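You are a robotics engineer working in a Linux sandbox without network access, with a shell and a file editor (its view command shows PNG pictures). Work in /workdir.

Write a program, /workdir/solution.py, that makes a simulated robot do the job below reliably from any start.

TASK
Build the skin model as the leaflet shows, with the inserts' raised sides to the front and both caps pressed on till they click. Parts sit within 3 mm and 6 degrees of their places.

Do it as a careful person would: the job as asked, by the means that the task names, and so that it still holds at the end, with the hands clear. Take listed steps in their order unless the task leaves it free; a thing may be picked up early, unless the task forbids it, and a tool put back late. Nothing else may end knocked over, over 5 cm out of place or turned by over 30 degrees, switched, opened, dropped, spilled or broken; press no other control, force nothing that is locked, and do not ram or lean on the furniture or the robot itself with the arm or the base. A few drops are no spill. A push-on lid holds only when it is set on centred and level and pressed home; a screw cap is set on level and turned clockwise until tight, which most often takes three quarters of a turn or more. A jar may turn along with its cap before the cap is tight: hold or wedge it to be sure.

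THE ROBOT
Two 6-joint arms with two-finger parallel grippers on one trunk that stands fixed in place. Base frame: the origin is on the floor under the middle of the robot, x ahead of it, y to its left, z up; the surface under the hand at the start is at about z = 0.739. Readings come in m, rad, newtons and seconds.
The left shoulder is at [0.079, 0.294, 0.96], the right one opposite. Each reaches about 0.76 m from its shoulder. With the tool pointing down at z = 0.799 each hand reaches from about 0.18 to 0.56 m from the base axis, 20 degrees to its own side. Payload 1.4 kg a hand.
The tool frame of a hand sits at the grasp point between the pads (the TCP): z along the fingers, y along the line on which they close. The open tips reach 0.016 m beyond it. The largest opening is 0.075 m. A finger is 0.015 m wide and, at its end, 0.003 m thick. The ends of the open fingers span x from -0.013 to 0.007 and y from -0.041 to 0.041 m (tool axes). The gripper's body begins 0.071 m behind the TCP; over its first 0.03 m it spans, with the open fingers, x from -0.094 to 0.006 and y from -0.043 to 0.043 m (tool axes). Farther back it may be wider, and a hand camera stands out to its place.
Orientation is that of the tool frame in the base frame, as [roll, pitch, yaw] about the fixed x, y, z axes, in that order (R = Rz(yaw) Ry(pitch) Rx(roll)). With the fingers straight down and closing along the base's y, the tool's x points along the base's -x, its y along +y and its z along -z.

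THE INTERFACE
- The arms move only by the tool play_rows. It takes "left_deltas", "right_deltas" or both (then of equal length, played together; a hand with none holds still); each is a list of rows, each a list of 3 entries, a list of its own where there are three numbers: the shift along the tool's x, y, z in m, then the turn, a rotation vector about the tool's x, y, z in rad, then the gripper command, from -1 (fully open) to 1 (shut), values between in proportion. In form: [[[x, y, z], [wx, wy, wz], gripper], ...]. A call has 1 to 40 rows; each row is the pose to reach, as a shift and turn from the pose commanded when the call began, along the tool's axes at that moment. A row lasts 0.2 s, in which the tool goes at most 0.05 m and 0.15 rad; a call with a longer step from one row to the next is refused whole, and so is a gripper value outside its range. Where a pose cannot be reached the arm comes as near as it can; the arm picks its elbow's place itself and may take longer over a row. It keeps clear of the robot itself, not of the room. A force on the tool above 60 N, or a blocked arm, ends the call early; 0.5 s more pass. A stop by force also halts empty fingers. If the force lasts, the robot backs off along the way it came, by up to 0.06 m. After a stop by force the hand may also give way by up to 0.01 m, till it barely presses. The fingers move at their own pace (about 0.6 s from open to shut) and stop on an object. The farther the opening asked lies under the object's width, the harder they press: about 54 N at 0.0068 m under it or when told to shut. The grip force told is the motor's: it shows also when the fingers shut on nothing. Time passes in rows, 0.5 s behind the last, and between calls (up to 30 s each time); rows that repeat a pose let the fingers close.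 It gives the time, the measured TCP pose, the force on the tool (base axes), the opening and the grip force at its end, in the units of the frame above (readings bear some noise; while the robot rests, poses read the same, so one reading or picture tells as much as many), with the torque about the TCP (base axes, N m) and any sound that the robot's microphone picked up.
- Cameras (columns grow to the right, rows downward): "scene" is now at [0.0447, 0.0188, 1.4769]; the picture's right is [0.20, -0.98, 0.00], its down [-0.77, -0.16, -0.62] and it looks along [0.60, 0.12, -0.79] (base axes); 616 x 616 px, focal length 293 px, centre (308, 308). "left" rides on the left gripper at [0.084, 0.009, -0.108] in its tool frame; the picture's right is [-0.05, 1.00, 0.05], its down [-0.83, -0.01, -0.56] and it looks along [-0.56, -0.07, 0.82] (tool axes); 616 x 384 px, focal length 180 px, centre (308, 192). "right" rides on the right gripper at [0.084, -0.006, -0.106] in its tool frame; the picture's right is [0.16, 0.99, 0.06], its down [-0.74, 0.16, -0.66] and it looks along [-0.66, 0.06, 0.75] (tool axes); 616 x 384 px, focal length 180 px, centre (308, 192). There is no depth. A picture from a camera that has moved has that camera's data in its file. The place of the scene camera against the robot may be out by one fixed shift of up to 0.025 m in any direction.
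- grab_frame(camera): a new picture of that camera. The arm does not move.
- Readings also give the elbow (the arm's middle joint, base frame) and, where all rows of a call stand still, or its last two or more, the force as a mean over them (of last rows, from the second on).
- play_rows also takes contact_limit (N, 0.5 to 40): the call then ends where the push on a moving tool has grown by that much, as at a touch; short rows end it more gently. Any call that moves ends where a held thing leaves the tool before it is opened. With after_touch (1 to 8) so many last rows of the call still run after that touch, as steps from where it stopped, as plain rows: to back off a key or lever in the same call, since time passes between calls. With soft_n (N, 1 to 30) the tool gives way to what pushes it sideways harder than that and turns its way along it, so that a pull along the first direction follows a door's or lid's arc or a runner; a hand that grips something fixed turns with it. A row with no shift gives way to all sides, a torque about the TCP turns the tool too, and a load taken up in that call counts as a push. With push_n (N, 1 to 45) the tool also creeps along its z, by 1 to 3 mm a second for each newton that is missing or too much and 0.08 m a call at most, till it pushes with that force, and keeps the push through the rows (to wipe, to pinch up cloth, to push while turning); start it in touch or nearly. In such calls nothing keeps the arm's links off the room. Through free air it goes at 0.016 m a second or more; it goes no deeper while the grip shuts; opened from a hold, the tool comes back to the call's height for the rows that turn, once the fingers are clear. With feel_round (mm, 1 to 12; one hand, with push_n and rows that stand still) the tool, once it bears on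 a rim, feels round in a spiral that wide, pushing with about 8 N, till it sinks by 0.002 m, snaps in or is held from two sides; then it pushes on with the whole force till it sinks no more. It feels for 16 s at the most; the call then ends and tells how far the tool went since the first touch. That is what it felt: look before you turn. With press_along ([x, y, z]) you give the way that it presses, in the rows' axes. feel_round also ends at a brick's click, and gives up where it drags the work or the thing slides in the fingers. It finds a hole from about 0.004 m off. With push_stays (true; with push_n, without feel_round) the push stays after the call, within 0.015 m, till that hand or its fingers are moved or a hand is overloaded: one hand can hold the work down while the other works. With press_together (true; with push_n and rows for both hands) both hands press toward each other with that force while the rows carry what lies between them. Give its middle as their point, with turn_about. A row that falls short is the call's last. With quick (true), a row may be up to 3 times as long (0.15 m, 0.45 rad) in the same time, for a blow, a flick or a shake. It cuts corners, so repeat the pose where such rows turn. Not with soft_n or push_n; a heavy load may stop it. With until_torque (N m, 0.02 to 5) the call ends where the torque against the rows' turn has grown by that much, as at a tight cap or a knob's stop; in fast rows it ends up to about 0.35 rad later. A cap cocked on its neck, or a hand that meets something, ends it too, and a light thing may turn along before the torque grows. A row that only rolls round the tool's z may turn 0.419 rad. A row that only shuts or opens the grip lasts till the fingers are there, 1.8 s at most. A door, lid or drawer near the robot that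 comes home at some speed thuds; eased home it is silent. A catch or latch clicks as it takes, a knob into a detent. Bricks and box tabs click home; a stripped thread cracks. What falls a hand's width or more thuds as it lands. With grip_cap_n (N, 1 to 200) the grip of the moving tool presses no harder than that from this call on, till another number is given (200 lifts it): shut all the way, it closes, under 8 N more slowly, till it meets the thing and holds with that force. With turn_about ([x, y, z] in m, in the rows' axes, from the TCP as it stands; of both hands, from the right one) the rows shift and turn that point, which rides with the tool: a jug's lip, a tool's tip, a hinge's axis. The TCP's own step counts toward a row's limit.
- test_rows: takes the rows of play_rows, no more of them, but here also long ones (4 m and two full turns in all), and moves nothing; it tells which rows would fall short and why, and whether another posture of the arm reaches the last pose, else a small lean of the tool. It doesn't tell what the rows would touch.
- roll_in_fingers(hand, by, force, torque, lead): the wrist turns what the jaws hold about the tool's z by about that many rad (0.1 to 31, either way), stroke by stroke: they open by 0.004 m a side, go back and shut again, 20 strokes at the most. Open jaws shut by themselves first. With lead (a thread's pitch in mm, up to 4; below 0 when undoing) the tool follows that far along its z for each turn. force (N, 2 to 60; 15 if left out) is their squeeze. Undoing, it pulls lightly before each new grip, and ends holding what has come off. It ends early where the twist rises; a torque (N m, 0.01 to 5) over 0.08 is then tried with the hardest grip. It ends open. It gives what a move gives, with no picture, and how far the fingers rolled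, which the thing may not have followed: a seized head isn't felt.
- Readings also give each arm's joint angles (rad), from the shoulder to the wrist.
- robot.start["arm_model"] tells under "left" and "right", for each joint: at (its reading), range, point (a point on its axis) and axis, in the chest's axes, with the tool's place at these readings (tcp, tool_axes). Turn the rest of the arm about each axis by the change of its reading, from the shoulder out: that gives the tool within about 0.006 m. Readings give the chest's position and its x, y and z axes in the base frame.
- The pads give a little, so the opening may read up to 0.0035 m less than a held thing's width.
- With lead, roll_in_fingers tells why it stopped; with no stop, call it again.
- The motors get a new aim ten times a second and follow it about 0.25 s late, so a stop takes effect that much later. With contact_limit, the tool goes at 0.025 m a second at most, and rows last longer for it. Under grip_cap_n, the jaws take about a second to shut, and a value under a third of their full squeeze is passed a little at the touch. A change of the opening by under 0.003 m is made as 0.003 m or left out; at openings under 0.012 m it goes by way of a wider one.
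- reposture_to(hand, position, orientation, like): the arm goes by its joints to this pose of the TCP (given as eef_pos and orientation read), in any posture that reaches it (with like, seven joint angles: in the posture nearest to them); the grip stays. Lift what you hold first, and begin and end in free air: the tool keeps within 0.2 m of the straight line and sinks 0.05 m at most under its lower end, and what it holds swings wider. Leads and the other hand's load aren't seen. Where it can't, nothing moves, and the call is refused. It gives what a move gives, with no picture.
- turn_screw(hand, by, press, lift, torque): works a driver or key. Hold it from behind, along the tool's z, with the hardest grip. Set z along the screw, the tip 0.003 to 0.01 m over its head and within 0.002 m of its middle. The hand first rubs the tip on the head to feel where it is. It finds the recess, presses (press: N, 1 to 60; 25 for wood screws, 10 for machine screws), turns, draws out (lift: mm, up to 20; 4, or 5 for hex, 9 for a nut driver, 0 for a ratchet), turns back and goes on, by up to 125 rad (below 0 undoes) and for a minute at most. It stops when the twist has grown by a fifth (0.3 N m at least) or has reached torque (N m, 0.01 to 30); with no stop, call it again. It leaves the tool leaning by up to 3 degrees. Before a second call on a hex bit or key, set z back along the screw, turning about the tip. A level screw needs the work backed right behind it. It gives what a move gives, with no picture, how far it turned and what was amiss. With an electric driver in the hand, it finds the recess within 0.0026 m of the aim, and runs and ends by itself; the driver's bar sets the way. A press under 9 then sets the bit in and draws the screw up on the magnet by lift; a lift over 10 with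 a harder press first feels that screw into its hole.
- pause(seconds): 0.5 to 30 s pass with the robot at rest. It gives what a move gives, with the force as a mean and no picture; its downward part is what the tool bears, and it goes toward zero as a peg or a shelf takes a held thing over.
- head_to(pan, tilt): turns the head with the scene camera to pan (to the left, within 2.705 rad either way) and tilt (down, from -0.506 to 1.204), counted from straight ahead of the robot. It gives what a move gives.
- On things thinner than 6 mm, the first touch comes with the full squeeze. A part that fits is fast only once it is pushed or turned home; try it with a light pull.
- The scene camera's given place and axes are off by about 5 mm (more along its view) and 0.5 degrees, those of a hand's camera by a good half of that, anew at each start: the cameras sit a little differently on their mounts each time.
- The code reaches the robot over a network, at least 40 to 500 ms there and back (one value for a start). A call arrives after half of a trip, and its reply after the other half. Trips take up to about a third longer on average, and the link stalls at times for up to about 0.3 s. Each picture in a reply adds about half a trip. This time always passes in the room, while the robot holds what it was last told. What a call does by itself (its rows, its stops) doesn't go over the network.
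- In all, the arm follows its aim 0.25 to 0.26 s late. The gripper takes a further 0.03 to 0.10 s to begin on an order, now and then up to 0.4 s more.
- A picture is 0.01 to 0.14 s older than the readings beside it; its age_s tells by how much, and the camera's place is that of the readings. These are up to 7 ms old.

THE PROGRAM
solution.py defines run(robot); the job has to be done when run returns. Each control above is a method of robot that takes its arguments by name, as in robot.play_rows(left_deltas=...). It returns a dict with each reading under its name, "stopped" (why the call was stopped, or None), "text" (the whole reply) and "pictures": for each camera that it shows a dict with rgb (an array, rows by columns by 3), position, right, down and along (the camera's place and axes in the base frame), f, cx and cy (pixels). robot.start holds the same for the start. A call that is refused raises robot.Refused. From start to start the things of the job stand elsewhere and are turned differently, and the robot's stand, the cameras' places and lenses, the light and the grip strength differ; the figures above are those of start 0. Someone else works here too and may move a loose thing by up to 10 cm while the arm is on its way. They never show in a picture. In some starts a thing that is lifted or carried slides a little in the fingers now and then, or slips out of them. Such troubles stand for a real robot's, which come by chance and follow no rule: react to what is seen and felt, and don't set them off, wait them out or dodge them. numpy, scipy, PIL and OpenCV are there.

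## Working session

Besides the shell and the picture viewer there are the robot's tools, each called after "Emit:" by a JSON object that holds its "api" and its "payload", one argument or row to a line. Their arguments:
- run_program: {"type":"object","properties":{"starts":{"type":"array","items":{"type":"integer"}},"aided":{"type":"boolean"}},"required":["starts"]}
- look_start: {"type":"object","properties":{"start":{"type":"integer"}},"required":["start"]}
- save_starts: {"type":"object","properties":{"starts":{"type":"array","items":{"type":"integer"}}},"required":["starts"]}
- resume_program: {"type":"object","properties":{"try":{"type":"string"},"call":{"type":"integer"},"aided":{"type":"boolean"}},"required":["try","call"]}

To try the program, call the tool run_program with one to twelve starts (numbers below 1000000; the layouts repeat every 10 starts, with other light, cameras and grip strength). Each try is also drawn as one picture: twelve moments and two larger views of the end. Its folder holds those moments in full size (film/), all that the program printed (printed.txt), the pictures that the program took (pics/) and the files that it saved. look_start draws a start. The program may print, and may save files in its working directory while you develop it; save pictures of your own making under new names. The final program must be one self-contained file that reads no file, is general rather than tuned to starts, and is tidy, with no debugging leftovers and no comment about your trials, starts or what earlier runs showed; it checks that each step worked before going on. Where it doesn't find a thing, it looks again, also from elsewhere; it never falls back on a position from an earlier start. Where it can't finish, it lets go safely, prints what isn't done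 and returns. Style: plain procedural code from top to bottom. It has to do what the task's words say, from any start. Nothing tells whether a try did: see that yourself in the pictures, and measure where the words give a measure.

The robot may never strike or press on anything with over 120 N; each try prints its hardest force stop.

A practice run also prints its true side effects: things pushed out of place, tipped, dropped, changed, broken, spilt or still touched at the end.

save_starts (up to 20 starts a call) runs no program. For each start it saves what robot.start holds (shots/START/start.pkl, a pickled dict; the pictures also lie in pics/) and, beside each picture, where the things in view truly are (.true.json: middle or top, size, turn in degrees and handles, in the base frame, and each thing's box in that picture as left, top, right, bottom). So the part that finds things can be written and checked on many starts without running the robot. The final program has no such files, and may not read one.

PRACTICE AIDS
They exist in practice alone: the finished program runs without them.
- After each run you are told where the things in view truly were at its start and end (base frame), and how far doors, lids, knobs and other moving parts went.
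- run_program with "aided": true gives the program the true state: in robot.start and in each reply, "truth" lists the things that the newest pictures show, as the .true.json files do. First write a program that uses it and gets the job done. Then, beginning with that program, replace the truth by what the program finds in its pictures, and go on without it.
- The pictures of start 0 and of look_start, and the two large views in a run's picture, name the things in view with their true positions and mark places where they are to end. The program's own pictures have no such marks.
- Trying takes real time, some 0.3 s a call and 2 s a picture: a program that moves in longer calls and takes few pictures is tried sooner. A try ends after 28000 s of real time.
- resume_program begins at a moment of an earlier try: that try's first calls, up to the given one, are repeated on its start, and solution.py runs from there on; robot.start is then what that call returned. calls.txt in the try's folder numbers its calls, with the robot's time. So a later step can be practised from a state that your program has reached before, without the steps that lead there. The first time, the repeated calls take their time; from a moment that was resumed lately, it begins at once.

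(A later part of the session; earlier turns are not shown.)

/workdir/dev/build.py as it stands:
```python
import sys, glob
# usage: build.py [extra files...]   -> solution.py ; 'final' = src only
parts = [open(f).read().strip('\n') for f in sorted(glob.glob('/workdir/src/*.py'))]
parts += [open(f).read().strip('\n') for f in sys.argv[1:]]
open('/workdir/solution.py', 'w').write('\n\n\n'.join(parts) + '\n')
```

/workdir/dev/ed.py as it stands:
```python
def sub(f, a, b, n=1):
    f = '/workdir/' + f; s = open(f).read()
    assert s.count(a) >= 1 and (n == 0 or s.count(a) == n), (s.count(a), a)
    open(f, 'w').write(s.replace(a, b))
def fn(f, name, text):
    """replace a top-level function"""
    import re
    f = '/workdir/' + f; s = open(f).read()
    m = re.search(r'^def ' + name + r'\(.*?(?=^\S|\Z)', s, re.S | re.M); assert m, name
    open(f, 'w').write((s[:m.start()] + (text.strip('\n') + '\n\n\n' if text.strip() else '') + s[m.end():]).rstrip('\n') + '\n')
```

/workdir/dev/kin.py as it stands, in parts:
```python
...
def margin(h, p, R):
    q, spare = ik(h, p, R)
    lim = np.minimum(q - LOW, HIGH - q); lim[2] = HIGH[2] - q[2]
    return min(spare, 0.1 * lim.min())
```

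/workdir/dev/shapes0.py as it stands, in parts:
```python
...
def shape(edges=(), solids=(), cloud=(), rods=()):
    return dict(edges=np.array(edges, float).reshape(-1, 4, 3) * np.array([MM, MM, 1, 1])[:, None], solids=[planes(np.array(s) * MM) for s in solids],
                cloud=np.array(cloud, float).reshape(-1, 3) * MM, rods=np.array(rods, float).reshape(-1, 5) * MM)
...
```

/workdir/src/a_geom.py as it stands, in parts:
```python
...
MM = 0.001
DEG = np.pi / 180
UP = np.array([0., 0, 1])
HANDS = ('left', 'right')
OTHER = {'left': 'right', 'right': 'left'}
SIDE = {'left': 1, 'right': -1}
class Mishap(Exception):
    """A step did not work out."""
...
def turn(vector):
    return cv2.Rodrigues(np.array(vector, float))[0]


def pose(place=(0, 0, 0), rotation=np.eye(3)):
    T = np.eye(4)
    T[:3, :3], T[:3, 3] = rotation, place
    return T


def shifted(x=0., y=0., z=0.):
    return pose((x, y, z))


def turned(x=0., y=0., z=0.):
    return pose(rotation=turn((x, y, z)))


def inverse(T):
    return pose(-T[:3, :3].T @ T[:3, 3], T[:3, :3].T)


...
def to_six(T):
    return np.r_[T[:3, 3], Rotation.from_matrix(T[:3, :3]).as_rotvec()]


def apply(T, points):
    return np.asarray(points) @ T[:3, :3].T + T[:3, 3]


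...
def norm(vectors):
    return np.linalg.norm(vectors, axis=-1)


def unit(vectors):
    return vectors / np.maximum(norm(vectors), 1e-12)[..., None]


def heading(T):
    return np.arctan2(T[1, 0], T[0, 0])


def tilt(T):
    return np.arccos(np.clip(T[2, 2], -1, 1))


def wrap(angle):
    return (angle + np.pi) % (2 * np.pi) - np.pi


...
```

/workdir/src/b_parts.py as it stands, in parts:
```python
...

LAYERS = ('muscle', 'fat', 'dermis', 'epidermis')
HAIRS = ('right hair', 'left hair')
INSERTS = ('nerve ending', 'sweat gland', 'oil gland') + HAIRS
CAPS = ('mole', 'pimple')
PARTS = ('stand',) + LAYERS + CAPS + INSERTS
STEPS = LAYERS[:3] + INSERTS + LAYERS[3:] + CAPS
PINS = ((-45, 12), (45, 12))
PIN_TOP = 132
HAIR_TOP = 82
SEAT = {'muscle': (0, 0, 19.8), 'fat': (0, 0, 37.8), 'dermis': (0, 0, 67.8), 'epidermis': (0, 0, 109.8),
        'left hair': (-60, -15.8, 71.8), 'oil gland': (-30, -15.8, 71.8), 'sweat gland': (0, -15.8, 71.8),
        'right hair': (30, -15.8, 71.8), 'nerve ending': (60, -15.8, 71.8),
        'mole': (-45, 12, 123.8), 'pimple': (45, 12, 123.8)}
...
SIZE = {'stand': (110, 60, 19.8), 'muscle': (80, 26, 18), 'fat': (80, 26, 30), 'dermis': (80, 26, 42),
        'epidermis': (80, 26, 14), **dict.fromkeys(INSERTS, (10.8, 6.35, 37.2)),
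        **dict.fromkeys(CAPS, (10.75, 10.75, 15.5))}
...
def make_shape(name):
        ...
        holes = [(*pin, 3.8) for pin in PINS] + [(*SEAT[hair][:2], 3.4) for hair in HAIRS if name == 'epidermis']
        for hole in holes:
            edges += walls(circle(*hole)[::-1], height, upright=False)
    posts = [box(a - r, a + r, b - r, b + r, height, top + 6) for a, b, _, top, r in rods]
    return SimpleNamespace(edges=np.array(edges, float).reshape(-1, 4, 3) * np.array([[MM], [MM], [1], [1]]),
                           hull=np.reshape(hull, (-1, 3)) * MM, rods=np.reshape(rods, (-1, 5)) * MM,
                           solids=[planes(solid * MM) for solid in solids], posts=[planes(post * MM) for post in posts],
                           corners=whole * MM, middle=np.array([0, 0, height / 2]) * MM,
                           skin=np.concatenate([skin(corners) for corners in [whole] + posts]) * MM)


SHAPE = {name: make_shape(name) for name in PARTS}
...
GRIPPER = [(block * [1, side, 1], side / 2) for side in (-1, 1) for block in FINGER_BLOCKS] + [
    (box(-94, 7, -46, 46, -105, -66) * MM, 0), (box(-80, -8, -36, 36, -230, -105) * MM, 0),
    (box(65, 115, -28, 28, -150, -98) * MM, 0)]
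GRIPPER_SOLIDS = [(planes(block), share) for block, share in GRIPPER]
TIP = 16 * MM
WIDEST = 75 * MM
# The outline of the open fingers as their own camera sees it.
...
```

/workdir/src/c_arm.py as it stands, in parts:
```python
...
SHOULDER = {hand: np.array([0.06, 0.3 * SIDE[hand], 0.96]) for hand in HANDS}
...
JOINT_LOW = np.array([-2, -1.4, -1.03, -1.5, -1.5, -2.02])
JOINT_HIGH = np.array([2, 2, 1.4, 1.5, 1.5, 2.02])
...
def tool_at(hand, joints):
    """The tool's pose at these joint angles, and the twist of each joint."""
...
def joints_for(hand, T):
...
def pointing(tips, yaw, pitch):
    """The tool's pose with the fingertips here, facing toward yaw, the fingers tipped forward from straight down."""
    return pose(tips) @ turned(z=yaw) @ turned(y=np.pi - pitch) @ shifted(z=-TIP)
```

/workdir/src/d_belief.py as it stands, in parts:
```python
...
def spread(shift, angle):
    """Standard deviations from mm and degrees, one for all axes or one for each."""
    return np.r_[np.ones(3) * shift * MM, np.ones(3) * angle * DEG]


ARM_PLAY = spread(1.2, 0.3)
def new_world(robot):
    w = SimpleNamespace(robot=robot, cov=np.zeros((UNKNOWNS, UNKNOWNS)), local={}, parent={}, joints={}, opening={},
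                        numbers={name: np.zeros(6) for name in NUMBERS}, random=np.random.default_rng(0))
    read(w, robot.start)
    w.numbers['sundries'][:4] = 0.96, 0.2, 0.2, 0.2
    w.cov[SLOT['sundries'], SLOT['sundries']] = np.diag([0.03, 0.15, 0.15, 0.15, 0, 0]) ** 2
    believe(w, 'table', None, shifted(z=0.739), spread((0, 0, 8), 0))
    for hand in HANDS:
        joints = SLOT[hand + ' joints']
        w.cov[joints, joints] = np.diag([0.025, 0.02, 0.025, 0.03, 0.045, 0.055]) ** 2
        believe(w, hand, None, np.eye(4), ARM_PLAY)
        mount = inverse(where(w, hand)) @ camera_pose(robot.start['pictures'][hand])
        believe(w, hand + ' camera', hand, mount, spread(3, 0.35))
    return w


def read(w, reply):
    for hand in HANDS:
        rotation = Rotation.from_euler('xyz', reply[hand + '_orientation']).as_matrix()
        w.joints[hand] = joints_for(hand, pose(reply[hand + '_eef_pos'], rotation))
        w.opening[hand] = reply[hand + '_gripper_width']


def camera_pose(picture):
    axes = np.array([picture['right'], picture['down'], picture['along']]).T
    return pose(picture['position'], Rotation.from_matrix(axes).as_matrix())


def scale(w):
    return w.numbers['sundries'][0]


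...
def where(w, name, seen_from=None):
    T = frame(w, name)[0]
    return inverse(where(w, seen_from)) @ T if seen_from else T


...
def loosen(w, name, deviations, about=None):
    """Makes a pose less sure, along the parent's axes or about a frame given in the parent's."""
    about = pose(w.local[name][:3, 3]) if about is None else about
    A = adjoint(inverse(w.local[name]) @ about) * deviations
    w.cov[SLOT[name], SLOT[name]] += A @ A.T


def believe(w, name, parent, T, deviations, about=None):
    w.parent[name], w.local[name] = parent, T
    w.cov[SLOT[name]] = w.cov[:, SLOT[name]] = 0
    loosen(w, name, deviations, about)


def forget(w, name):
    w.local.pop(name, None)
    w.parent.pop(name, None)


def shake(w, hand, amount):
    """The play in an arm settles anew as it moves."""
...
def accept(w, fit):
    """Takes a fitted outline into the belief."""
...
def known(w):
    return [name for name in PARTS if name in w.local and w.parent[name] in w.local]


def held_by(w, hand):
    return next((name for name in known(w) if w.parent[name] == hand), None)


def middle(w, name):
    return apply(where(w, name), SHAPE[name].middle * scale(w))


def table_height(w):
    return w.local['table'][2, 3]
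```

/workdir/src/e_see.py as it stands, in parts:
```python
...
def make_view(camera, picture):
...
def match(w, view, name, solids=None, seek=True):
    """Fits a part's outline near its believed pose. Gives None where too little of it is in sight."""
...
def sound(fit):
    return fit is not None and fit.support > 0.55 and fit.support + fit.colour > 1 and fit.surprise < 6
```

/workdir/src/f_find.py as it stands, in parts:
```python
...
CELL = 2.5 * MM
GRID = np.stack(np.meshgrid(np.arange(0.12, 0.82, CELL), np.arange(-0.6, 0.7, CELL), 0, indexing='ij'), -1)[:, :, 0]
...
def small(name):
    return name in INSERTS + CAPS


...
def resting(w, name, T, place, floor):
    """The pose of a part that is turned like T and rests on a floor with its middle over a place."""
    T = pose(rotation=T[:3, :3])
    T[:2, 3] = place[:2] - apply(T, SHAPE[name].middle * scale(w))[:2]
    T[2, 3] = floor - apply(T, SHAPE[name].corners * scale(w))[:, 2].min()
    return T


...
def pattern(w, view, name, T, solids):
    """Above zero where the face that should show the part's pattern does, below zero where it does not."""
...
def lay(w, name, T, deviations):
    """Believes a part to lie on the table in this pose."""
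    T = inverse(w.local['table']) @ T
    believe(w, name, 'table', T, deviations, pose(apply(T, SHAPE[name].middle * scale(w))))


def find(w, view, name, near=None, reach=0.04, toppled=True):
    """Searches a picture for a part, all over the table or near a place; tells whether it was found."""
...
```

```bash
cd /workdir/dev && python - <<'EOF'
from ed import *
fn('src/b_parts.py','skin','''
def skin(block):
    """Points all over the faces of a block with eight corners."""
    corners = block.reshape(2, 2, 2, 3)
    counts = [int(norm(np.diff(corners, axis=k)).max() / (4.5 * MM)) + 2 for k in range(3)]
    grid = np.array(list(product(*[np.linspace(0, 1, count) for count in counts])))
    grid = grid[((grid == 0) | (grid == 1)).any(1)].T
    return np.einsum('an,bn,cn,abcx->nx', *np.stack([1 - grid, grid], 1), corners)
''')
sub('src/b_parts.py',"skin=np.concatenate([skin(corners) for corners in [whole] + posts]) * MM)","skin=np.concatenate([skin(block * MM) for block in [whole] + posts]))")
sub('src/b_parts.py',"TIP = 16 * MM\n","GRIPPER_SKIN = [(skin(block), share) for block, share in GRIPPER]\nTIP = 16 * MM\n")
fn('src/f_find.py','track','''
def unsettle(w, name, amount):
    """Allows for a part having shifted by some mm, in the ways that its support leaves free."""
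    if w.parent[name] in HANDS:
        tipping = 1.5 if name in CAPS + ('stand',) else 0.3
        loosen(w, name, amount * spread((1, 0.1, 1), (tipping, 2, tipping)), shifted(z=TIP / 2))
    elif w.parent[name] == 'stand':
        loosen(w, name, min(amount, 1) * spread((0.5, 0.5, 0.3), 1 if small(name) else (0.1, 0.1, 0.5)))
    else:
        loosen(w, name, amount * spread((1, 1, 0.1), (0.1, 0.1, 3 if small(name) else 0.7)))


def track(w, view, names):
    """Fits the parts that are near enough, the largest in the picture first.

    Tells for each one that is in sight whether it is about where it was believed to be.
    """
    hand = w.parent[view.camera]
    distance = {name: norm(middle(w, name) - where(w, view.camera)[:3, 3]) for name in names}
    seen = {}
    for name in sorted(names, key=lambda name: distance[name] + small(name)):
        fit = match(w, view, name) if not hand or distance[name] < (0.3 if small(name) else 0.45) else None
        if fit and not (sound(fit) and fit.surprise < 4.5):
            cov = w.cov.copy()
            for amount in (1.5, 6):
                unsettle(w, name, amount)
                if hand and not any(seen[other] and w.parent[other] != hand for other in seen):
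                    loosen(w, hand, ARM_PLAY)
                    if w.parent[name] == 'stand':
                        unsettle(w, 'stand', amount)
                fit = match(w, view, name) or fit
                if sound(fit):
                    break
            else:
                w.cov = cov
        if fit:
            seen[name] = sound(fit)
        if sound(fit):
            accept(w, fit)
    return seen
''')
sub('src/d_belief.py',"""random=np.random.default_rng(0))""","""random=np.random.default_rng(0), sure=set())""")
EOF
cd .. && cat > src/g_move.py <<'EOF'
# ---------------------------------------------------------------- moving
# Friction keeps each joint short of its command and lets it jump in small moves. So every precise
# move is the same stroke from above; how far the joints lag at its end is learnt and allowed for.

STROKE = 25 * MM
RUN_UP = np.array([-0.012, 0, 0, 0, -0.015, -0.02])
USUAL_LAG = np.array([2, 9, 6, -8, 3, 3]) / 1000
PARKED = {hand: pointing((0.25, 0.5 * SIDE[hand], 0.98), 0, 0) for hand in HANDS}


def take_over_arms(w):
    w.command, w.heard = dict(w.joints), ''
    w.grip, w.lag = dict.fromkeys(HANDS, -1.), dict.fromkeys(HANDS, USUAL_LAG)


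def as_read(w, hand, T):
    """The joint readings at which the tool truly has this pose."""
    return joints_for(hand, T @ inverse(w.local[hand])) - w.numbers[hand + ' joints']


def reachable(w, hand, T, spare=0.):
    joints = as_read(w, hand, T)
    return np.minimum(joints - JOINT_LOW, JOINT_HIGH - joints).min() > spare


def bearing(hand, place):
    return np.arctan2(place[1] - SHOULDER[hand][1], place[0] - SHOULDER[hand][0])


def within_reach(w, hand, T):
    """The pose, drawn toward the shoulder as far as the elbow needs."""
    inward = pose(5 * MM * unit((SHOULDER[hand] - T[:3, 3]) * [1, 1, 0]))
    for _ in range(40):
        if as_read(w, hand, T)[2] > JOINT_LOW[2] - 0.08:
            break
        T = inward @ T
    return T


def cells(points):
    return tuple(np.clip(((points[:, :2] - GRID[0, 0, :2]) / CELL).round().astype(int), 0, np.array(GRID.shape[:2]) - 1).T)


def relief(w, without, margin):
    """A map of how high the table and the parts on it reach, widened by a margin."""
    heights = np.full(GRID.shape[:2], table_height(w), np.float32)
    for name in known(w):
        if name != without and w.parent[name] != without and w.parent[name] not in HANDS:
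            points = apply(where(w, name), SHAPE[name].skin * scale(w))
            np.maximum.at(heights, cells(points), np.float32(points[:, 2]))
    heights = cv2.morphologyEx(heights, cv2.MORPH_CLOSE, np.ones((3, 3)))
    width = 2 * round(margin / CELL) + 1
    return cv2.dilate(heights, cv2.getStructuringElement(cv2.MORPH_ELLIPSE, (width, width)))


def gripper_points(opening):
    return np.concatenate([points + [0, share * opening, 0] for points, share in GRIPPER_SKIN])


def lift_needed(heights, T, points):
    points = apply(T, points)
    return (heights[cells(points)] - points[:, 2]).max()


def play(w, hand, commands, **options):
    """Plays commanded joint angles as rows, and checks that a held part is still in the fingers."""
    before, opening, load = w.joints[hand], w.opening[hand], held_by(w, hand)
    for first in range(0, len(commands), 40):
        batch = commands[first:first + 40]
        back = inverse(tool_at(hand, w.command[hand])[0])
        steps = [to_six(back @ tool_at(hand, command)[0]).tolist() for command in batch]
        reply = w.robot.play_rows(**{hand + '_deltas': [[six[:3], six[3:], w.grip[hand]] for six in steps]}, **options)
        read(w, reply)
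        w.command[hand] = w.joints[hand] if reply['stopped'] else batch[-1]
        w.heard += reply['text']
        if reply['stopped']:
            break
    shake(w, hand, 0.02 + norm(np.array(commands) - w.lag[hand] - before).max() / 1.5 + norm(w.joints[hand] - before) / 0.3)
    if load and w.opening[hand] < 0.6 * opening:
        lay(w, load, resting(w, load, np.eye(4), middle(w, load), table_height(w)), spread(30, 30))
        w.sure.discard(load)
        w.lag[hand] = USUAL_LAG
        raise Mishap(f'the {load} slipped out of the fingers')
    if reply['stopped'] and not options:
        raise Mishap(f'the {hand} arm was stopped: {reply["stopped"]}')


def grip(w, hand, opening):
    w.grip[hand] = float(np.clip(1 - 2 * opening / WIDEST, -1, 1))
    play(w, hand, [w.command[hand]] * 3)


def line(hand, start, end, pace):
    """Joint angles that take the tool straight from start to end, by about pace in a row."""
    one, two = tool_at(hand, start)[0][:3, 3], tool_at(hand, end)[0][:3, 3]
    rows = int(max(norm(two - one) / pace, norm((end - start) * [1, 1, 0.6, 1, 1, 1]) / 0.08)) + 1
    commands = []
    for share in np.arange(1, rows + 1) / rows:
        share = (share + share * share * (3 - 2 * share)) / 2
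        T = tool_at(hand, start + share * (end - start))[0]
        T[:3, 3] = one + share * (two - one)
        commands.append(np.clip(joints_for(hand, T), JOINT_LOW - [0, 0, 0.15, 0.02, 0.02, 0.02], JOINT_HIGH + 0.02))
    return commands


def route(w, hand, goals, pace):
    commands = [w.command[hand]]
    for goal in goals:
        commands += line(hand, commands[-1], as_read(w, hand, goal) + w.lag[hand], pace)
    return commands


def move(w, hand, *goals, pace=10 * MM, **options):
    commands = route(w, hand, goals, pace)
    play(w, hand, commands[1:] + commands[-1:], **options)


def come_down(w, hand, goal, by_way_of=(), deeper=0., learn=1.):
    """The stroke down to a pose. It may go on deeper, into touch; then it teaches nothing about the lag."""
    top, half, end = (as_read(w, hand, within_reach(w, hand, shifted(z=height) @ goal)) + w.lag[hand]
                      for height in (STROKE, STROKE / 2, -deeper))
    commands = route(w, hand, by_way_of, 22 * MM)
    commands += line(hand, commands[-1], top + RUN_UP, 13 * MM)
    commands += [top + RUN_UP, (top + RUN_UP + half) / 2, half]
    commands += list(np.linspace(half, end, int((STROKE / 2 + deeper) / (5 * MM)) + 2)[1:])
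    play(w, hand, commands[1:] + [end])
    if not deeper:
        w.lag[hand] = w.lag[hand] + learn * (np.clip(end - w.joints[hand], -0.15, 0.15) - w.lag[hand])


def travel(w, hand, goal):
    """Takes the hand to a pose, as high above the straight way as the things on the table need."""
    load, start = held_by(w, hand), where(w, hand)
    points = gripper_points(w.opening[hand])
    for name in known(w):
        if load and load in (name, w.parent[name]):
            points = np.r_[points, apply(where(w, name, hand), SHAPE[name].skin * scale(w))]
    heights = np.maximum(relief(w, load, 15 * MM), table_height(w) + 15 * MM)
    way = line(hand, joints_for(hand, start), joints_for(hand, goal), 10 * MM)
    needs = np.array([lift_needed(heights, tool_at(hand, joints)[0], points) for joints in way]) + 15 * MM
    shares = np.arange(1, len(way) + 1) / len(way)
    lifts = [(first, max(((needs - first * (1 - shares)) / shares).max(), STROKE)) for first in np.arange(0, 0.2, 0.01)]
    first, last = min(lifts, key=sum)
    come_down(w, hand, goal, [within_reach(w, hand, shifted(z=first) @ start), within_reach(w, hand, shifted(z=last) @ goal)])


def park(w, hand):
    if norm(where(w, hand)[:3, 3] - PARKED[hand][:3, 3]) > 0.04:
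        travel(w, hand, PARKED[hand])


def make_way(w, hand, place):
    """Sends the other hand off if it is where this one has to work."""
    if SIDE[hand] * (place[1] - where(w, OTHER[hand])[1, 3]) < 0.24:
        park(w, OTHER[hand])
EOF
cat > src/h_look.py <<'EOF'
# ---------------------------------------------------------------- looking

def look(w, camera):
    """Takes a picture and follows the known parts in it."""
    picture = w.robot.grab_frame(camera=camera)['pictures'][camera]
    view = make_view(camera + ' camera', picture)
    if view.camera not in w.local:
        believe(w, view.camera, None, camera_pose(picture), spread(12, 0.7))
    view.seen = track(w, view, [name for name in known(w) if name in w.sure])
    return view


def nearer_hand(place):
    return 'left' if place[1] > 0.02 else 'right'


def viewpoint(w, hand, place, swing=0., height=55 * MM):
    """A pose from which the hand's camera sees a place just under the fingertips."""
    yaw = 0.6 * bearing(hand, place) + swing
    heights, points = relief(w, None, 10 * MM), gripper_points(WIDEST)
    for pitch in np.arange(0 if norm(place - SHOULDER[hand]) < 0.33 else 15, 46, 5) * DEG:
        T = pointing(place + turn(yaw * UP) @ [0.5 * height, 0, height], yaw, pitch)
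        T = shifted(z=max(0, lift_needed(heights, T, points) + 15 * MM)) @ T
        if reachable(w, hand, shifted(z=STROKE) @ T, 0.05):
            break
    return within_reach(w, hand, T)


def look_at(w, hand, place, swing=0., height=55 * MM):
    make_way(w, hand, place)
    travel(w, hand, viewpoint(w, hand, place, swing, height))
    if w.grip[hand] > -1:
        grip(w, hand, WIDEST)
    return look(w, hand)


def spot(w, view, names, toppled):
    """Searches a picture from afar for these parts."""
    for name in names:
        if name not in w.local and find(w, view, name, toppled=toppled):
            unsettle(w, name, 2)
            if not small(name):
                w.sure.add(name)


def seek(w, names, toppled=True):
    """Searches for parts with the head's camera, and for what that does not show with the hands' cameras."""
    for hand in HANDS:
        park(w, hand)
    spot(w, look(w, 'scene'), names, toppled)
    places = [(x, y) for x in (0.56, 0.36) for y in (0.36, -0.24, 0.06, -0.42, 0.52)]
    for x, y in places:
        if any(name not in w.local for name in names):
            place = np.array([x, y, table_height(w)])
            spot(w, look_at(w, nearer_hand(place), place, height=0.16), names, toppled)


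def locate(w, name):
    """Makes sure from close by where a part lies and how it is turned."""
    for swing in np.array([0, 0, 25, -25, 0, 40, -40, 0]) * DEG:
        if name not in w.local:
            seek(w, [name])
        if name not in w.local:
            break
        place = middle(w, name)
        view = look_at(w, nearer_hand(place), place, swing)
        if view.seen.get(name) and (name in CAPS or pattern(w, view, name, where(w, name, view.camera), []) > 0):
            return
        if not (find(w, view, name, place) or find(w, view, name, place, 0.14)):
            forget(w, name)
        elif norm(middle(w, name) - place) < 0.04:
            w.sure.add(name)
            return
    raise Mishap(f'the {name} was not found')


def survey(w):
    """Finds the parts, and learns how the hands' cameras sit."""
    for hand in HANDS:
        fit = match(w, make_view(hand + ' camera', w.robot.start['pictures'][hand]), 'fingers')
        if sound(fit):
            accept(w, fit)
    w.robot.head_to(pan=0.1, tilt=0.95)
    seek(w, PARTS, toppled=False)
    for hand in HANDS:
        places = [middle(w, name) for name in known(w) if name == 'stand' or nearer_hand(middle(w, name)) == hand]
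        if places:
            look_at(w, hand, np.mean(places, axis=0), height=0.13)
    w.trays = []
    for side in (1, -1):
        group = [name for name in known(w) if side * (middle(w, name)[1] - middle(w, 'stand')[1]) > 0.1]
        if group:
            points = np.concatenate([apply(where(w, name), SHAPE[name].corners) for name in group])
            centre, size, angle = cv2.minAreaRect(np.float32(points[:, :2]))
            w.trays.append((shifted(*centre) @ turned(z=angle * DEG), np.array(size) / 2))
EOF
cat > src/i_handle.py <<'EOF'
# ---------------------------------------------------------------- picking up and putting down

def holds(w, hand, name):
    """The poses of the tool on a part with which it can be fitted, best first, and the width between the fingers."""
    if name in LAYERS:
        x, z, pitches = {'muscle': (16 * SIDE[hand], 5.5, (24, 19)), 'fat': (4 * SIDE[hand], 10, (14, 22, 7)),
                         'dermis': (-14 * SIDE[hand], 18, (10, 20, 0)), 'epidermis': (0, 3.5, (10, 18, 2))}[name]
        tips, yaws, width = (x, 0, z), [0 if hand == 'left' else 180], 2 * SIZE[name][1]
    elif name in INSERTS:
        tips, yaws, pitches, width = (0, 0.5, 23), [90], (18, 25, 10, 32), 2 * SIZE[name][0]
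    else:
        ahead = (bearing(hand, middle(w, name)) - heading(where(w, name))) / DEG
        tips, yaws, pitches, width = (0, 0, 2.5), ahead + np.array([0, 30, -30, 60, -60, 90]), (10, 17, 24), 2 * SIZE[name][0]
    size = MM * scale(w)
    return [pointing(np.array(tips) * size, yaw * DEG, pitch * DEG) for yaw in yaws for pitch in pitches], width * size


def plan_pick(w, name, T, spare=0., heights=None):
    """A hand, a pose, an opening and a width with which a part that stands like T can be taken for fitting."""
    if tilt(T) > 12 * DEG:
        return None
    heights = relief(w, name, 2.5 * MM) if heights is None else heights
    first = nearer_hand(T[:3, 3])
    for hand, twist, slack in product((first, OTHER[first]), (0, 6, -6, 12, -12), (24 * MM, 12 * MM)):
        poses, width = holds(w, hand, name)
        for hold in poses:
            goal = T @ turned(z=twist * DEG) @ hold
            if (all(reachable(w, hand, shifted(z=z) @ goal, spare) for z in (0, STROKE))
                    and lift_needed(heights, goal, gripper_points(width + slack)) < 1.5 * MM):
                return hand, inverse(T) @ goal, width + slack, width
    return None


def pick(w, name, hand, hold, opening, width):
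    """Takes a part in this hold and lifts it."""
    make_way(w, hand, middle(w, name))
    for attempt in range(3):
        aim = where(w, name) @ hold
        travel(w, hand, within_reach(w, hand, shifted(z=STROKE) @ aim))
        grip(w, hand, opening)
        if not look(w, hand).seen.get(name):
            w.sure.discard(name)
            raise Mishap(f'the {name} is not where it was')
        if norm((where(w, name) @ hold - aim)[:3, 3]) < 6 * MM:
            break
    for attempt in range(3):
        come_down(w, hand, where(w, name) @ hold, learn=0.8)
        if norm((where(w, name) @ hold - where(w, hand))[:3, 3]) < 2 * MM:
            break
    grip(w, hand, 0)
    if not -4 * MM < w.opening[hand] - width < 2 * MM:
        grip(w, hand, opening)
        w.sure.discard(name)
        raise Mishap(f'the fingers missed the {name}')
    T = where(w, name, hand)
    if name != 'stand':
        axis = T[:3, np.abs(T[1, :3]).argmax()]
        square = np.cross(T[:3, 2], T[:3, 2] * [1, 0, 1]) if name in CAPS else np.cross(axis, [0, np.sign(axis[1]), 0])
        T = turned(*square) @ T
        T[1, 3] -= apply(T, SHAPE[name].middle * scale(w))[1]
    believe(w, name, hand, T, spread(0.5, 0.5))
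    unsettle(w, name, 2)
    move(w, hand, within_reach(w, hand, shifted(z=STROKE) @ where(w, hand)), pace=6 * MM)


def let_go(w, hand, gap=10 * MM):
    """Opens the fingers by a gap and lifts them clear."""
    grip(w, hand, w.opening[hand] + gap)
    w.lag[hand] = USUAL_LAG
    move(w, hand, within_reach(w, hand, shifted(z=35 * MM) @ where(w, hand)))


def put(w, hand, name, T):
    """Sets the held part down in this pose."""
    make_way(w, hand, T[:3, 3])
    goal = T @ inverse(w.local[name])
    travel(w, hand, shifted(z=(25 if name == 'stand' else 12) * MM) @ goal)
    unsettle(w, name, 1)
    look(w, hand)
    goal = T @ inverse(w.local[name])
    come_down(w, hand, shifted(z=8 * MM) @ goal)
    move(w, hand, goal, pace=3 * MM)
    w.lag[hand] = (w.lag[hand] + USUAL_LAG) / 2
    move(w, hand, shifted(z=-2 * MM) @ goal, pace=3 * MM)
    lay(w, name, T, spread((4, 4, 2), (1, 1, 4)))
    let_go(w, hand, 16 * MM)


def tray_distance(w, points):
    """How far points lie outside the space that the parts take up on the trays."""
    return np.min([np.ones(len(points))] + [(np.abs(apply(inverse(T), points))[:, :2] - half).max(1)
                                            for T, half in w.trays], axis=0)


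def bring_stand(w):
    """Carries the stand by a pin to a free place where both hands can work on it."""
    for _ in range(4):
        T = where(w, 'stand')
        if abs(T[0, 3] - 0.345) < 0.04 and abs(T[1, 3] - 0.03) < 0.07 and abs(wrap(heading(T) + np.pi / 2)) < 0.2:
            return
        locate(w, 'stand')
        T, heights = where(w, 'stand'), relief(w, 'stand', 20 * MM)

        def cost(site):
            points = apply(site, SHAPE['stand'].skin * scale(w))
            return (norm(site[:2, 3] - (0.34, 0.02)) + 10 * max(0, 0.06 - tray_distance(w, points).min())
                    + 10 * (heights[cells(points)].max() - table_height(w)))

        site = min((shifted(x, y, table_height(w)) @ turned(z=-np.pi / 2)
                    for x in (0.32, 0.33, 0.34, 0.36) for y in np.arange(-0.02, 0.081, 0.01)), key=cost)
        hand = nearer_hand(T[:3, 3])
        pin = np.array([*PINS[hand == 'right'], 80]) * MM * scale(w)
        ahead = (bearing(hand, apply(T, pin)) - heading(T) + bearing(hand, apply(site, pin)) - heading(site)) / 2
        options = [pointing(pin, ahead + swing * DEG, pitch * DEG) @ shifted(z=TIP)
                   for swing in (0, -25, 25, -50, 50) for pitch in (30, 38, 46)]
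        options = [hold for hold in options
                   if all(reachable(w, hand, shifted(z=z) @ at @ hold, 0.05) for at in (T, site) for z in (0, 0.06))]
        if not options:
            raise Mishap('the stand is out of reach')
        pick(w, 'stand', hand, options[0], 45 * MM, 6 * MM * scale(w))
        come_down(w, hand, shifted(z=30 * MM) @ T @ inverse(w.local['stand']))
        put(w, hand, 'stand', site)
        locate(w, 'stand')
    raise Mishap('the stand could not be brought within reach')


def pull(w, name):
    """Hooks the open fingertips behind a far layer and draws it near enough to be taken."""
    T, size = where(w, name), np.array(SIZE[name]) * MM * scale(w)
    hand = nearer_hand(T[:3, 3])
    outward = turn(bearing(hand, T[:3, 3]) * UP)[:, 0]
    side = np.sign(T[:3, 1] @ outward)
    bare = np.zeros(GRID.shape[:2])
    distance = next((d for d in np.arange(0.01, 0.2, 0.005)
                     if plan_pick(w, name, T @ shifted(y=-side * d), 0.02, bare)), 0.05) + 8 * MM
    depth = min(size[2] - 5 * MM, 14 * MM)
    for pitch in np.arange(10, 52, 4) * DEG:
        hook = pointing((0, side * (size[1] + 6 * MM / np.cos(pitch) + depth * np.tan(pitch)), size[2] - depth),
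                        side * np.pi / 2, pitch)
        behind = shifted(y=side * 5 * MM) @ hook
        if reachable(w, hand, shifted(z=STROKE) @ T @ behind):
            break
    travel(w, hand, shifted(z=STROKE) @ T @ behind)
    if not look(w, hand).seen.get(name):
        raise Mishap(f'the {name} is not where it was')
    T = where(w, name)
    come_down(w, hand, T @ behind)
    w.lag[hand] = np.array([0, -8, 8, -4, 0, 0]) / 1000
    end = T @ shifted(y=-side * distance)
    move(w, hand, end @ hook, pace=6 * MM)
    lay(w, name, end, spread((6, 6, 1), (0.3, 0.3, 5)))
    w.lag[hand] = USUAL_LAG
    move(w, hand, shifted(z=35 * MM) @ end @ behind)


def fetch(w, name):
    """Gets a part into a hand, in a hold with which it can be fitted; gives that hand."""
    for _ in range(6):
        locate(w, name)
        plan = plan_pick(w, name, where(w, name))
        if plan:
            pick(w, name, *plan)
            return plan[0]
        if name in LAYERS:
            pull(w, name)
    raise Mishap(f'the {name} could not be taken')
EOF
cat > src/j_build.py <<'EOF'
# ---------------------------------------------------------------- building

def seat(w, name, height=None):
    """Where a part belongs, or the pose straight over that with its underside at this height of the stand."""
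    x, y, z = SEAT[name]
    base = 'dermis' if name in INSERTS else 'stand'
    place = np.array([x, y, (z if height is None else height) - (SEAT[base][2] if base in SEAT else 0)])
    return where(w, base) @ pose(place * MM * scale(w))


def mouth(name):
    """The height at which a part meets what guides it."""
    if name in INSERTS:
        return SEAT['epidermis'][2]
    return SEAT['left hair'][2] + HAIR_TOP if name == 'epidermis' else PIN_TOP


def watch(w, hand, name):
    """Puts a hand beside the stand so that its camera sees the work near the picture's side."""
    side, T = SIDE[hand], where(w, 'stand')
    x = -side * 0.195 + (0.3 * SEAT[name][0] * MM + side * 0.015 if small(name) else 0)
    goal = T @ pointing((x, 0.015, 0.105), np.pi / 2 - side * 15 * DEG, 25 * DEG)
    goal = shifted(z=max(0, lift_needed(relief(w, None, 10 * MM), goal, gripper_points(0)) + 10 * MM)) @ goal
    if w.grip[hand] < 0.5:
        grip(w, hand, 14 * MM)
    if norm(goal[:3, 3] - where(w, hand)[:3, 3]) > 12 * MM:
        travel(w, hand, goal)


def tool_for(w, hand, name, height=None):
    """The tool's pose that has the held part over its seat."""
    T = seat(w, name, height)
    if name in CAPS:
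        T = T @ turned(z=wrap(bearing(hand, T[:3, 3]) + np.pi - heading(T @ inverse(w.local[name]))))
    return T @ inverse(w.local[name])


def offset(w, name):
    """How far a part is off its seat: sideways at the worse end, and upward."""
    T = inverse(seat(w, name)) @ where(w, name)
    arm = 0 if name in CAPS else 10 * MM if name in INSERTS else 45 * MM
    return norm(T[:2, 3]) + arm * abs(heading(T)), T[2, 3]


def line_up(w, hand, name):
    """Brings the held part just over its way in, as seen by both hands' cameras."""
    for attempt in range(6):
        unsettle(w, name, 0.2 if attempt else 1)
        unsettle(w, 'stand', 0.1 if attempt else 1)
        views = [look(w, OTHER[hand]), look(w, hand)]
        if not any(view.seen.get(part) for view in views for part in ['stand'] + w.done):
            w.sure.discard('stand')
            raise Mishap('the stand is not where it was')
        if not any(view.seen.get(name) for view in views):
            raise Mishap(f'the {name} has shifted in the fingers')
        if attempt and offset(w, name)[0] < 1.2 * MM:
            return
        for learn in (1, 0.6):
            come_down(w, hand, tool_for(w, hand, name, mouth(name) + 6), learn=learn)


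def enter(w, hand, name):
    """Strokes down till the part goes in, trying round about the place that was seen."""
    for attempt in range(24):
        if attempt % 4 == 0:
            line_up(w, hand, name)
        aside = w.random.normal(size=2) * min(0.25 * attempt, 0.8) * MM
        goal = shifted(*aside) @ tool_for(w, hand, name, mouth(name) + 6)
        come_down(w, hand, goal, deeper=(14 if small(name) else 19) * MM)
        if mouth(name) - SEAT[name][2] - offset(w, name)[1] / MM / scale(w) > (3.5 if small(name) else 7):
            return
        come_down(w, hand, goal, learn=0.5)
    raise Mishap(f'the {name} does not go in')


def fit_in(w, hand, name):
    travel(w, hand, tool_for(w, hand, name, mouth(name) + 22))
    watch(w, OTHER[hand], name)
    enter(w, hand, name)
    goal = tool_for(w, hand, name)
    if name in CAPS:
        w.heard = ''
        for depth in (5, 10, 15, 20, 30, 40):
            move(w, hand, shifted(z=-depth * MM) @ goal, pace=4 * MM)
            if 'click' in w.heard:
                break
        move(w, hand, goal)
    else:
        lift = lift_needed(relief(w, name, 0), goal, gripper_points(w.opening[hand] + 4 * MM)) + 2 * MM
        move(w, hand, shifted(z=max(lift, 0)) @ goal, pace=5 * MM)
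    believe(w, name, 'stand', inverse(where(w, 'stand')) @ seat(w, name), spread((0.6, 0.6, 4), 2 if small(name) else 0.6))
    let_go(w, hand)
    unsettle(w, 'stand', 1)
    views = [look(w, OTHER[hand]), look(w, hand)]
    if not any(view.seen.get(name) for view in views) or max(offset(w, name)) > 2.5 * MM:
        raise Mishap(f'the {name} is not in its place')


def run(robot):
    w = new_world(robot)
    take_over_arms(w)
    w.done = []
    survey(w)
    build(w)


def build(w):
    for name in STEPS:
        if name not in w.done:
            step(w, name)


def step(w, name):
    for attempt in range(3):
        try:
            bring_stand(w)
            fit_in(w, fetch(w, name), name)
            w.done.append(name)
            return
        except Mishap as mishap:
            print('MISHAP', mishap)
            if attempt == 2 or any(held_by(w, hand) for hand in HANDS):
                raise
EOF
cat > dev/dbg.py <<'EOF'
# ---- dev only
import pickle, traceback, time as _time
np.set_printoptions(precision=2, suppress=True, linewidth=220)
D = SimpleNamespace(n=0, log=[], truth=[], depth=0, fits=[], t=0, last=None, calls=[], checkpoints={})
def _snap(w):
    return pickle.dumps({k: v for k, v in vars(w).items() if k != 'robot'})
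def _p(*a): D.lines.append(f'{D.n:4d} ' + ' ' * D.depth + ' '.join(map(str, a)))
D.lines = []
_print = print
def print(*a): _p('##', *a)
def _tn(t):
    n = t['name'].replace('skin model ', '').replace(' layer', '').replace(' insert', '').replace(' cap', '')
    return 'hair' if n.startswith('hair') else n
class _Spy:
    def __init__(s, r): s.r = r; s.start = r.start; s.Refused = r.Refused
    def __getattr__(s, k):
        def f(**kw):
            D.n += 1; r = getattr(s.r, k)(**kw)
            if k == 'grab_frame': D.truth = r.get('truth', [])
            else:
                D.last = r; D.t = r.get('time_s', D.t)
                D.calls.append((D.n, k, kw, {a: b for a, b in r.items() if a not in ('pictures', 'truth')}))
                odd = [l for l in r.get('text', '').split('\n') if l and not l.startswith(('left_', 'right_', 'time_s', 'chest', 'head pan', 'left joints', 'right joints'))]
                if odd or r.get('stopped'): _p('!!', r.get('stopped'), odd)
            return r
        return f
def _wrap(name, after=None):
    f = globals().get(name)
    if f is None: return
    def g(w, *a, **k):
        if not after: _p(name, *[x for x in a if isinstance(x, str)]); D.depth += 1
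        try: r = f(w, *a, **k)
        finally: D.depth -= not after
        if after: after(w, r, *a, **k)
        return r
    globals()[name] = g
def _moved(tag):
    def after(w, r, hand, *a, **k):
        goal = a[0] if tag == 'down' else a[-1]; T = where(w, hand); n = held_by(w, hand); s = ''
        if n in SEAT and 'stand' in w.local and (n not in INSERTS or 'dermis' in w.done):
            e = to_six(inverse(seat(w, n, mouth(n))) @ where(w, n)) / spread(1, 1)
            if norm(e[:2]) < 20: s = f'rel {e.round(1)}'
        _p(tag, hand[0], (T[:3, 3] / MM).round(), 'err', ((T - goal)[:3, 3] / MM).round(1), round(norm(to_six(inverse(T) @ goal)[3:]) / DEG, 1), 'F', np.array(D.last[hand + '_wrist_force']).round(), s, 'deeper' * bool(k.get('deeper')))
    return after
for _n in 'survey seek locate bring_stand pick put pull fetch fit_in line_up enter watch let_go park rearrange set_aside press check recover press_home push_down'.split(): _wrap(_n)
_wrap('come_down', _moved('down')); _wrap('move', _moved('move'))
_wrap('grip', lambda w, r, h, o: _p('grip', h[0], round(o / MM), round(w.opening[h] / MM, 1)))
_wrap('find', lambda w, r, v, n, *a, **k: _p('find', n, r, *([(middle(w, n) / MM).round(), round(heading(where(w, n)) / DEG), round(tilt(where(w, n)) / DEG)] if r else []), *[(t['centre'], t['yaw'], t['tilt']) for t in D.truth if _tn(t) == n.replace('left ', '').replace('right ', '')]))
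_wrap('match', lambda w, r, v, n, *a, **k: D.fits.append((n, r)))
_look = look
def look(w, camera, *a, **k):
    before = _snap(w); D.fits = []; v = _look(w, camera, *a, **k); last = {}; cnt = {}
    for n, f in D.fits:
        if f: last[n] = f; cnt[n] = cnt.get(n, 0) + 1
    _p('look', camera[0], *[f"{n[:4]}{'+' if v.seen.get(n) else '-'}" + (f"({f.support:.2f} {f.colour:.2f} {f.surprise:.1f} x{cnt[n]} n{len(f.marks['line'])})" if cnt[n] > 1 else '') for n, f in last.items()])
    D.log.append((D.n, camera, before, _snap(w), D.truth)); return v
_step = step
def step(w, name):
    D.checkpoints[D.n] = (name, _snap(w)); _p('==== STEP', name, 't', D.t)
    if name == globals().get('STOP_AT'): raise KeyboardInterrupt
    return _step(w, name)
_run = run
def run(robot):
    robot = _Spy(robot); t0 = _time.process_time()
    try:
        if 'RESUME' in globals():
            D.n, s = RESUME; w = SimpleNamespace(robot=robot, **pickle.loads(s)); build(w)
        else: _run(robot)
    except BaseException:
        _p('CRASH', traceback.format_exc()[-900:])
    finally:
        open('trace.txt', 'w').write('\n'.join(D.lines) + '\n')
        pickle.dump(dict(looks=D.log, calls=D.calls, checkpoints=D.checkpoints), open('log.pkl', 'wb'))
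        _print('cpu', round(_time.process_time() - t0), 'looks', len(D.log), [' '.join(l.split())[:70] for l in D.lines if '##' in l or 'CRASH' in l][-8:])
EOF
echo "STOP_AT='nerve ending'" > tmp/opt.py; python dev/build.py dev/dbg.py tmp/opt.py && python -c "import solution"; git add -A src dev >/dev/null; git commit -qm wip
```

```text
bash: git: command not found
bash: git: command not found
```

Emit:
{"api": "run_program", "payload": {
  "starts": [0],
  "aided": true
}}

```text
start 0: the program ran to its end; ended at 476 s after 232 calls; force stops 0; side effects: skin muscle is still touched; picture: runs/010_start0/film.png
truly, at the start (base frame, m): skin model stand middle [0.517, 0.113, 0.803], turned -83.0 degrees; muscle layer middle [0.471, 0.369, 0.752], turned -90.0 degrees; fat layer middle [0.555, 0.368, 0.757], turned -92.0 degrees; dermis layer middle [0.64, 0.367, 0.763], turned -90.0 degrees; epidermis layer middle [0.625, -0.178, 0.75], turned -91.0 degrees; hair follicle insert middle [0.54, -0.104, 0.782], turned -86.0 degrees; oil gland insert middle [0.461, -0.254, 0.761], turned -93.0 degrees; sweat gland insert middle [0.461, -0.154, 0.761], turned -93.0 degrees; hair follicle insert middle [0.541, -0.253, 0.782], turned -91.0 degrees; nerve ending insert middle [0.461, -0.205, 0.761], turned -92.0 degrees; mole cap middle [0.54, -0.154, 0.751], turned -90.0 degrees; pimple cap middle [0.541, -0.204, 0.751], turned -90.0 degrees; blue plug middle [0.42, -0.415, 0.745], turned 82.0 degrees; blue plug middle [0.421, -0.389, 0.745], turned 83.0 degrees; yellow plug middle [0.445, -0.432, 0.745], turned -71.0 degrees; yellow plug middle [0.447, -0.373, 0.745], turned 84.0 degrees
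truly, at the end (base frame, m): skin model stand middle [0.333, 0.023, 0.803], turned -89.0 degrees; muscle layer middle [0.361, 0.06, 0.876], turned -90.0 degrees; fat layer middle [0.555, 0.368, 0.757], turned -92.0 degrees; dermis layer middle [0.64, 0.367, 0.763], turned -90.0 degrees; epidermis layer middle [0.625, -0.178, 0.75], turned -91.0 degrees; hair follicle insert middle [0.54, -0.104, 0.782], turned -86.0 degrees; oil gland insert middle [0.461, -0.254, 0.761], turned -93.0 degrees; sweat gland insert middle [0.461, -0.154, 0.761], turned -93.0 degrees; hair follicle insert middle [0.541, -0.253, 0.782], turned -91.0 degrees; nerve ending insert middle [0.461, -0.205, 0.761], turned -92.0 degrees; mole cap middle [0.54, -0.154, 0.751], turned -90.0 degrees; pimple cap middle [0.541, -0.204, 0.751], turned -90.0 degrees; insert tray middle [0.54, -0.179, 0.745], turned -90.0 degrees; yellow plug middle [0.447, -0.373, 0.745], turned 84.0 degrees; red plug middle [0.472, -0.358, 0.745], turned -80.0 degrees; blue plug middle [0.421, -0.389, 0.745], turned 83.0 degrees
cpu 13 looks 81 ['232 ## MISHAP the muscle does not go in', '232 CRASH Traceback (most recent call last): File "solution.py", line ']
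```

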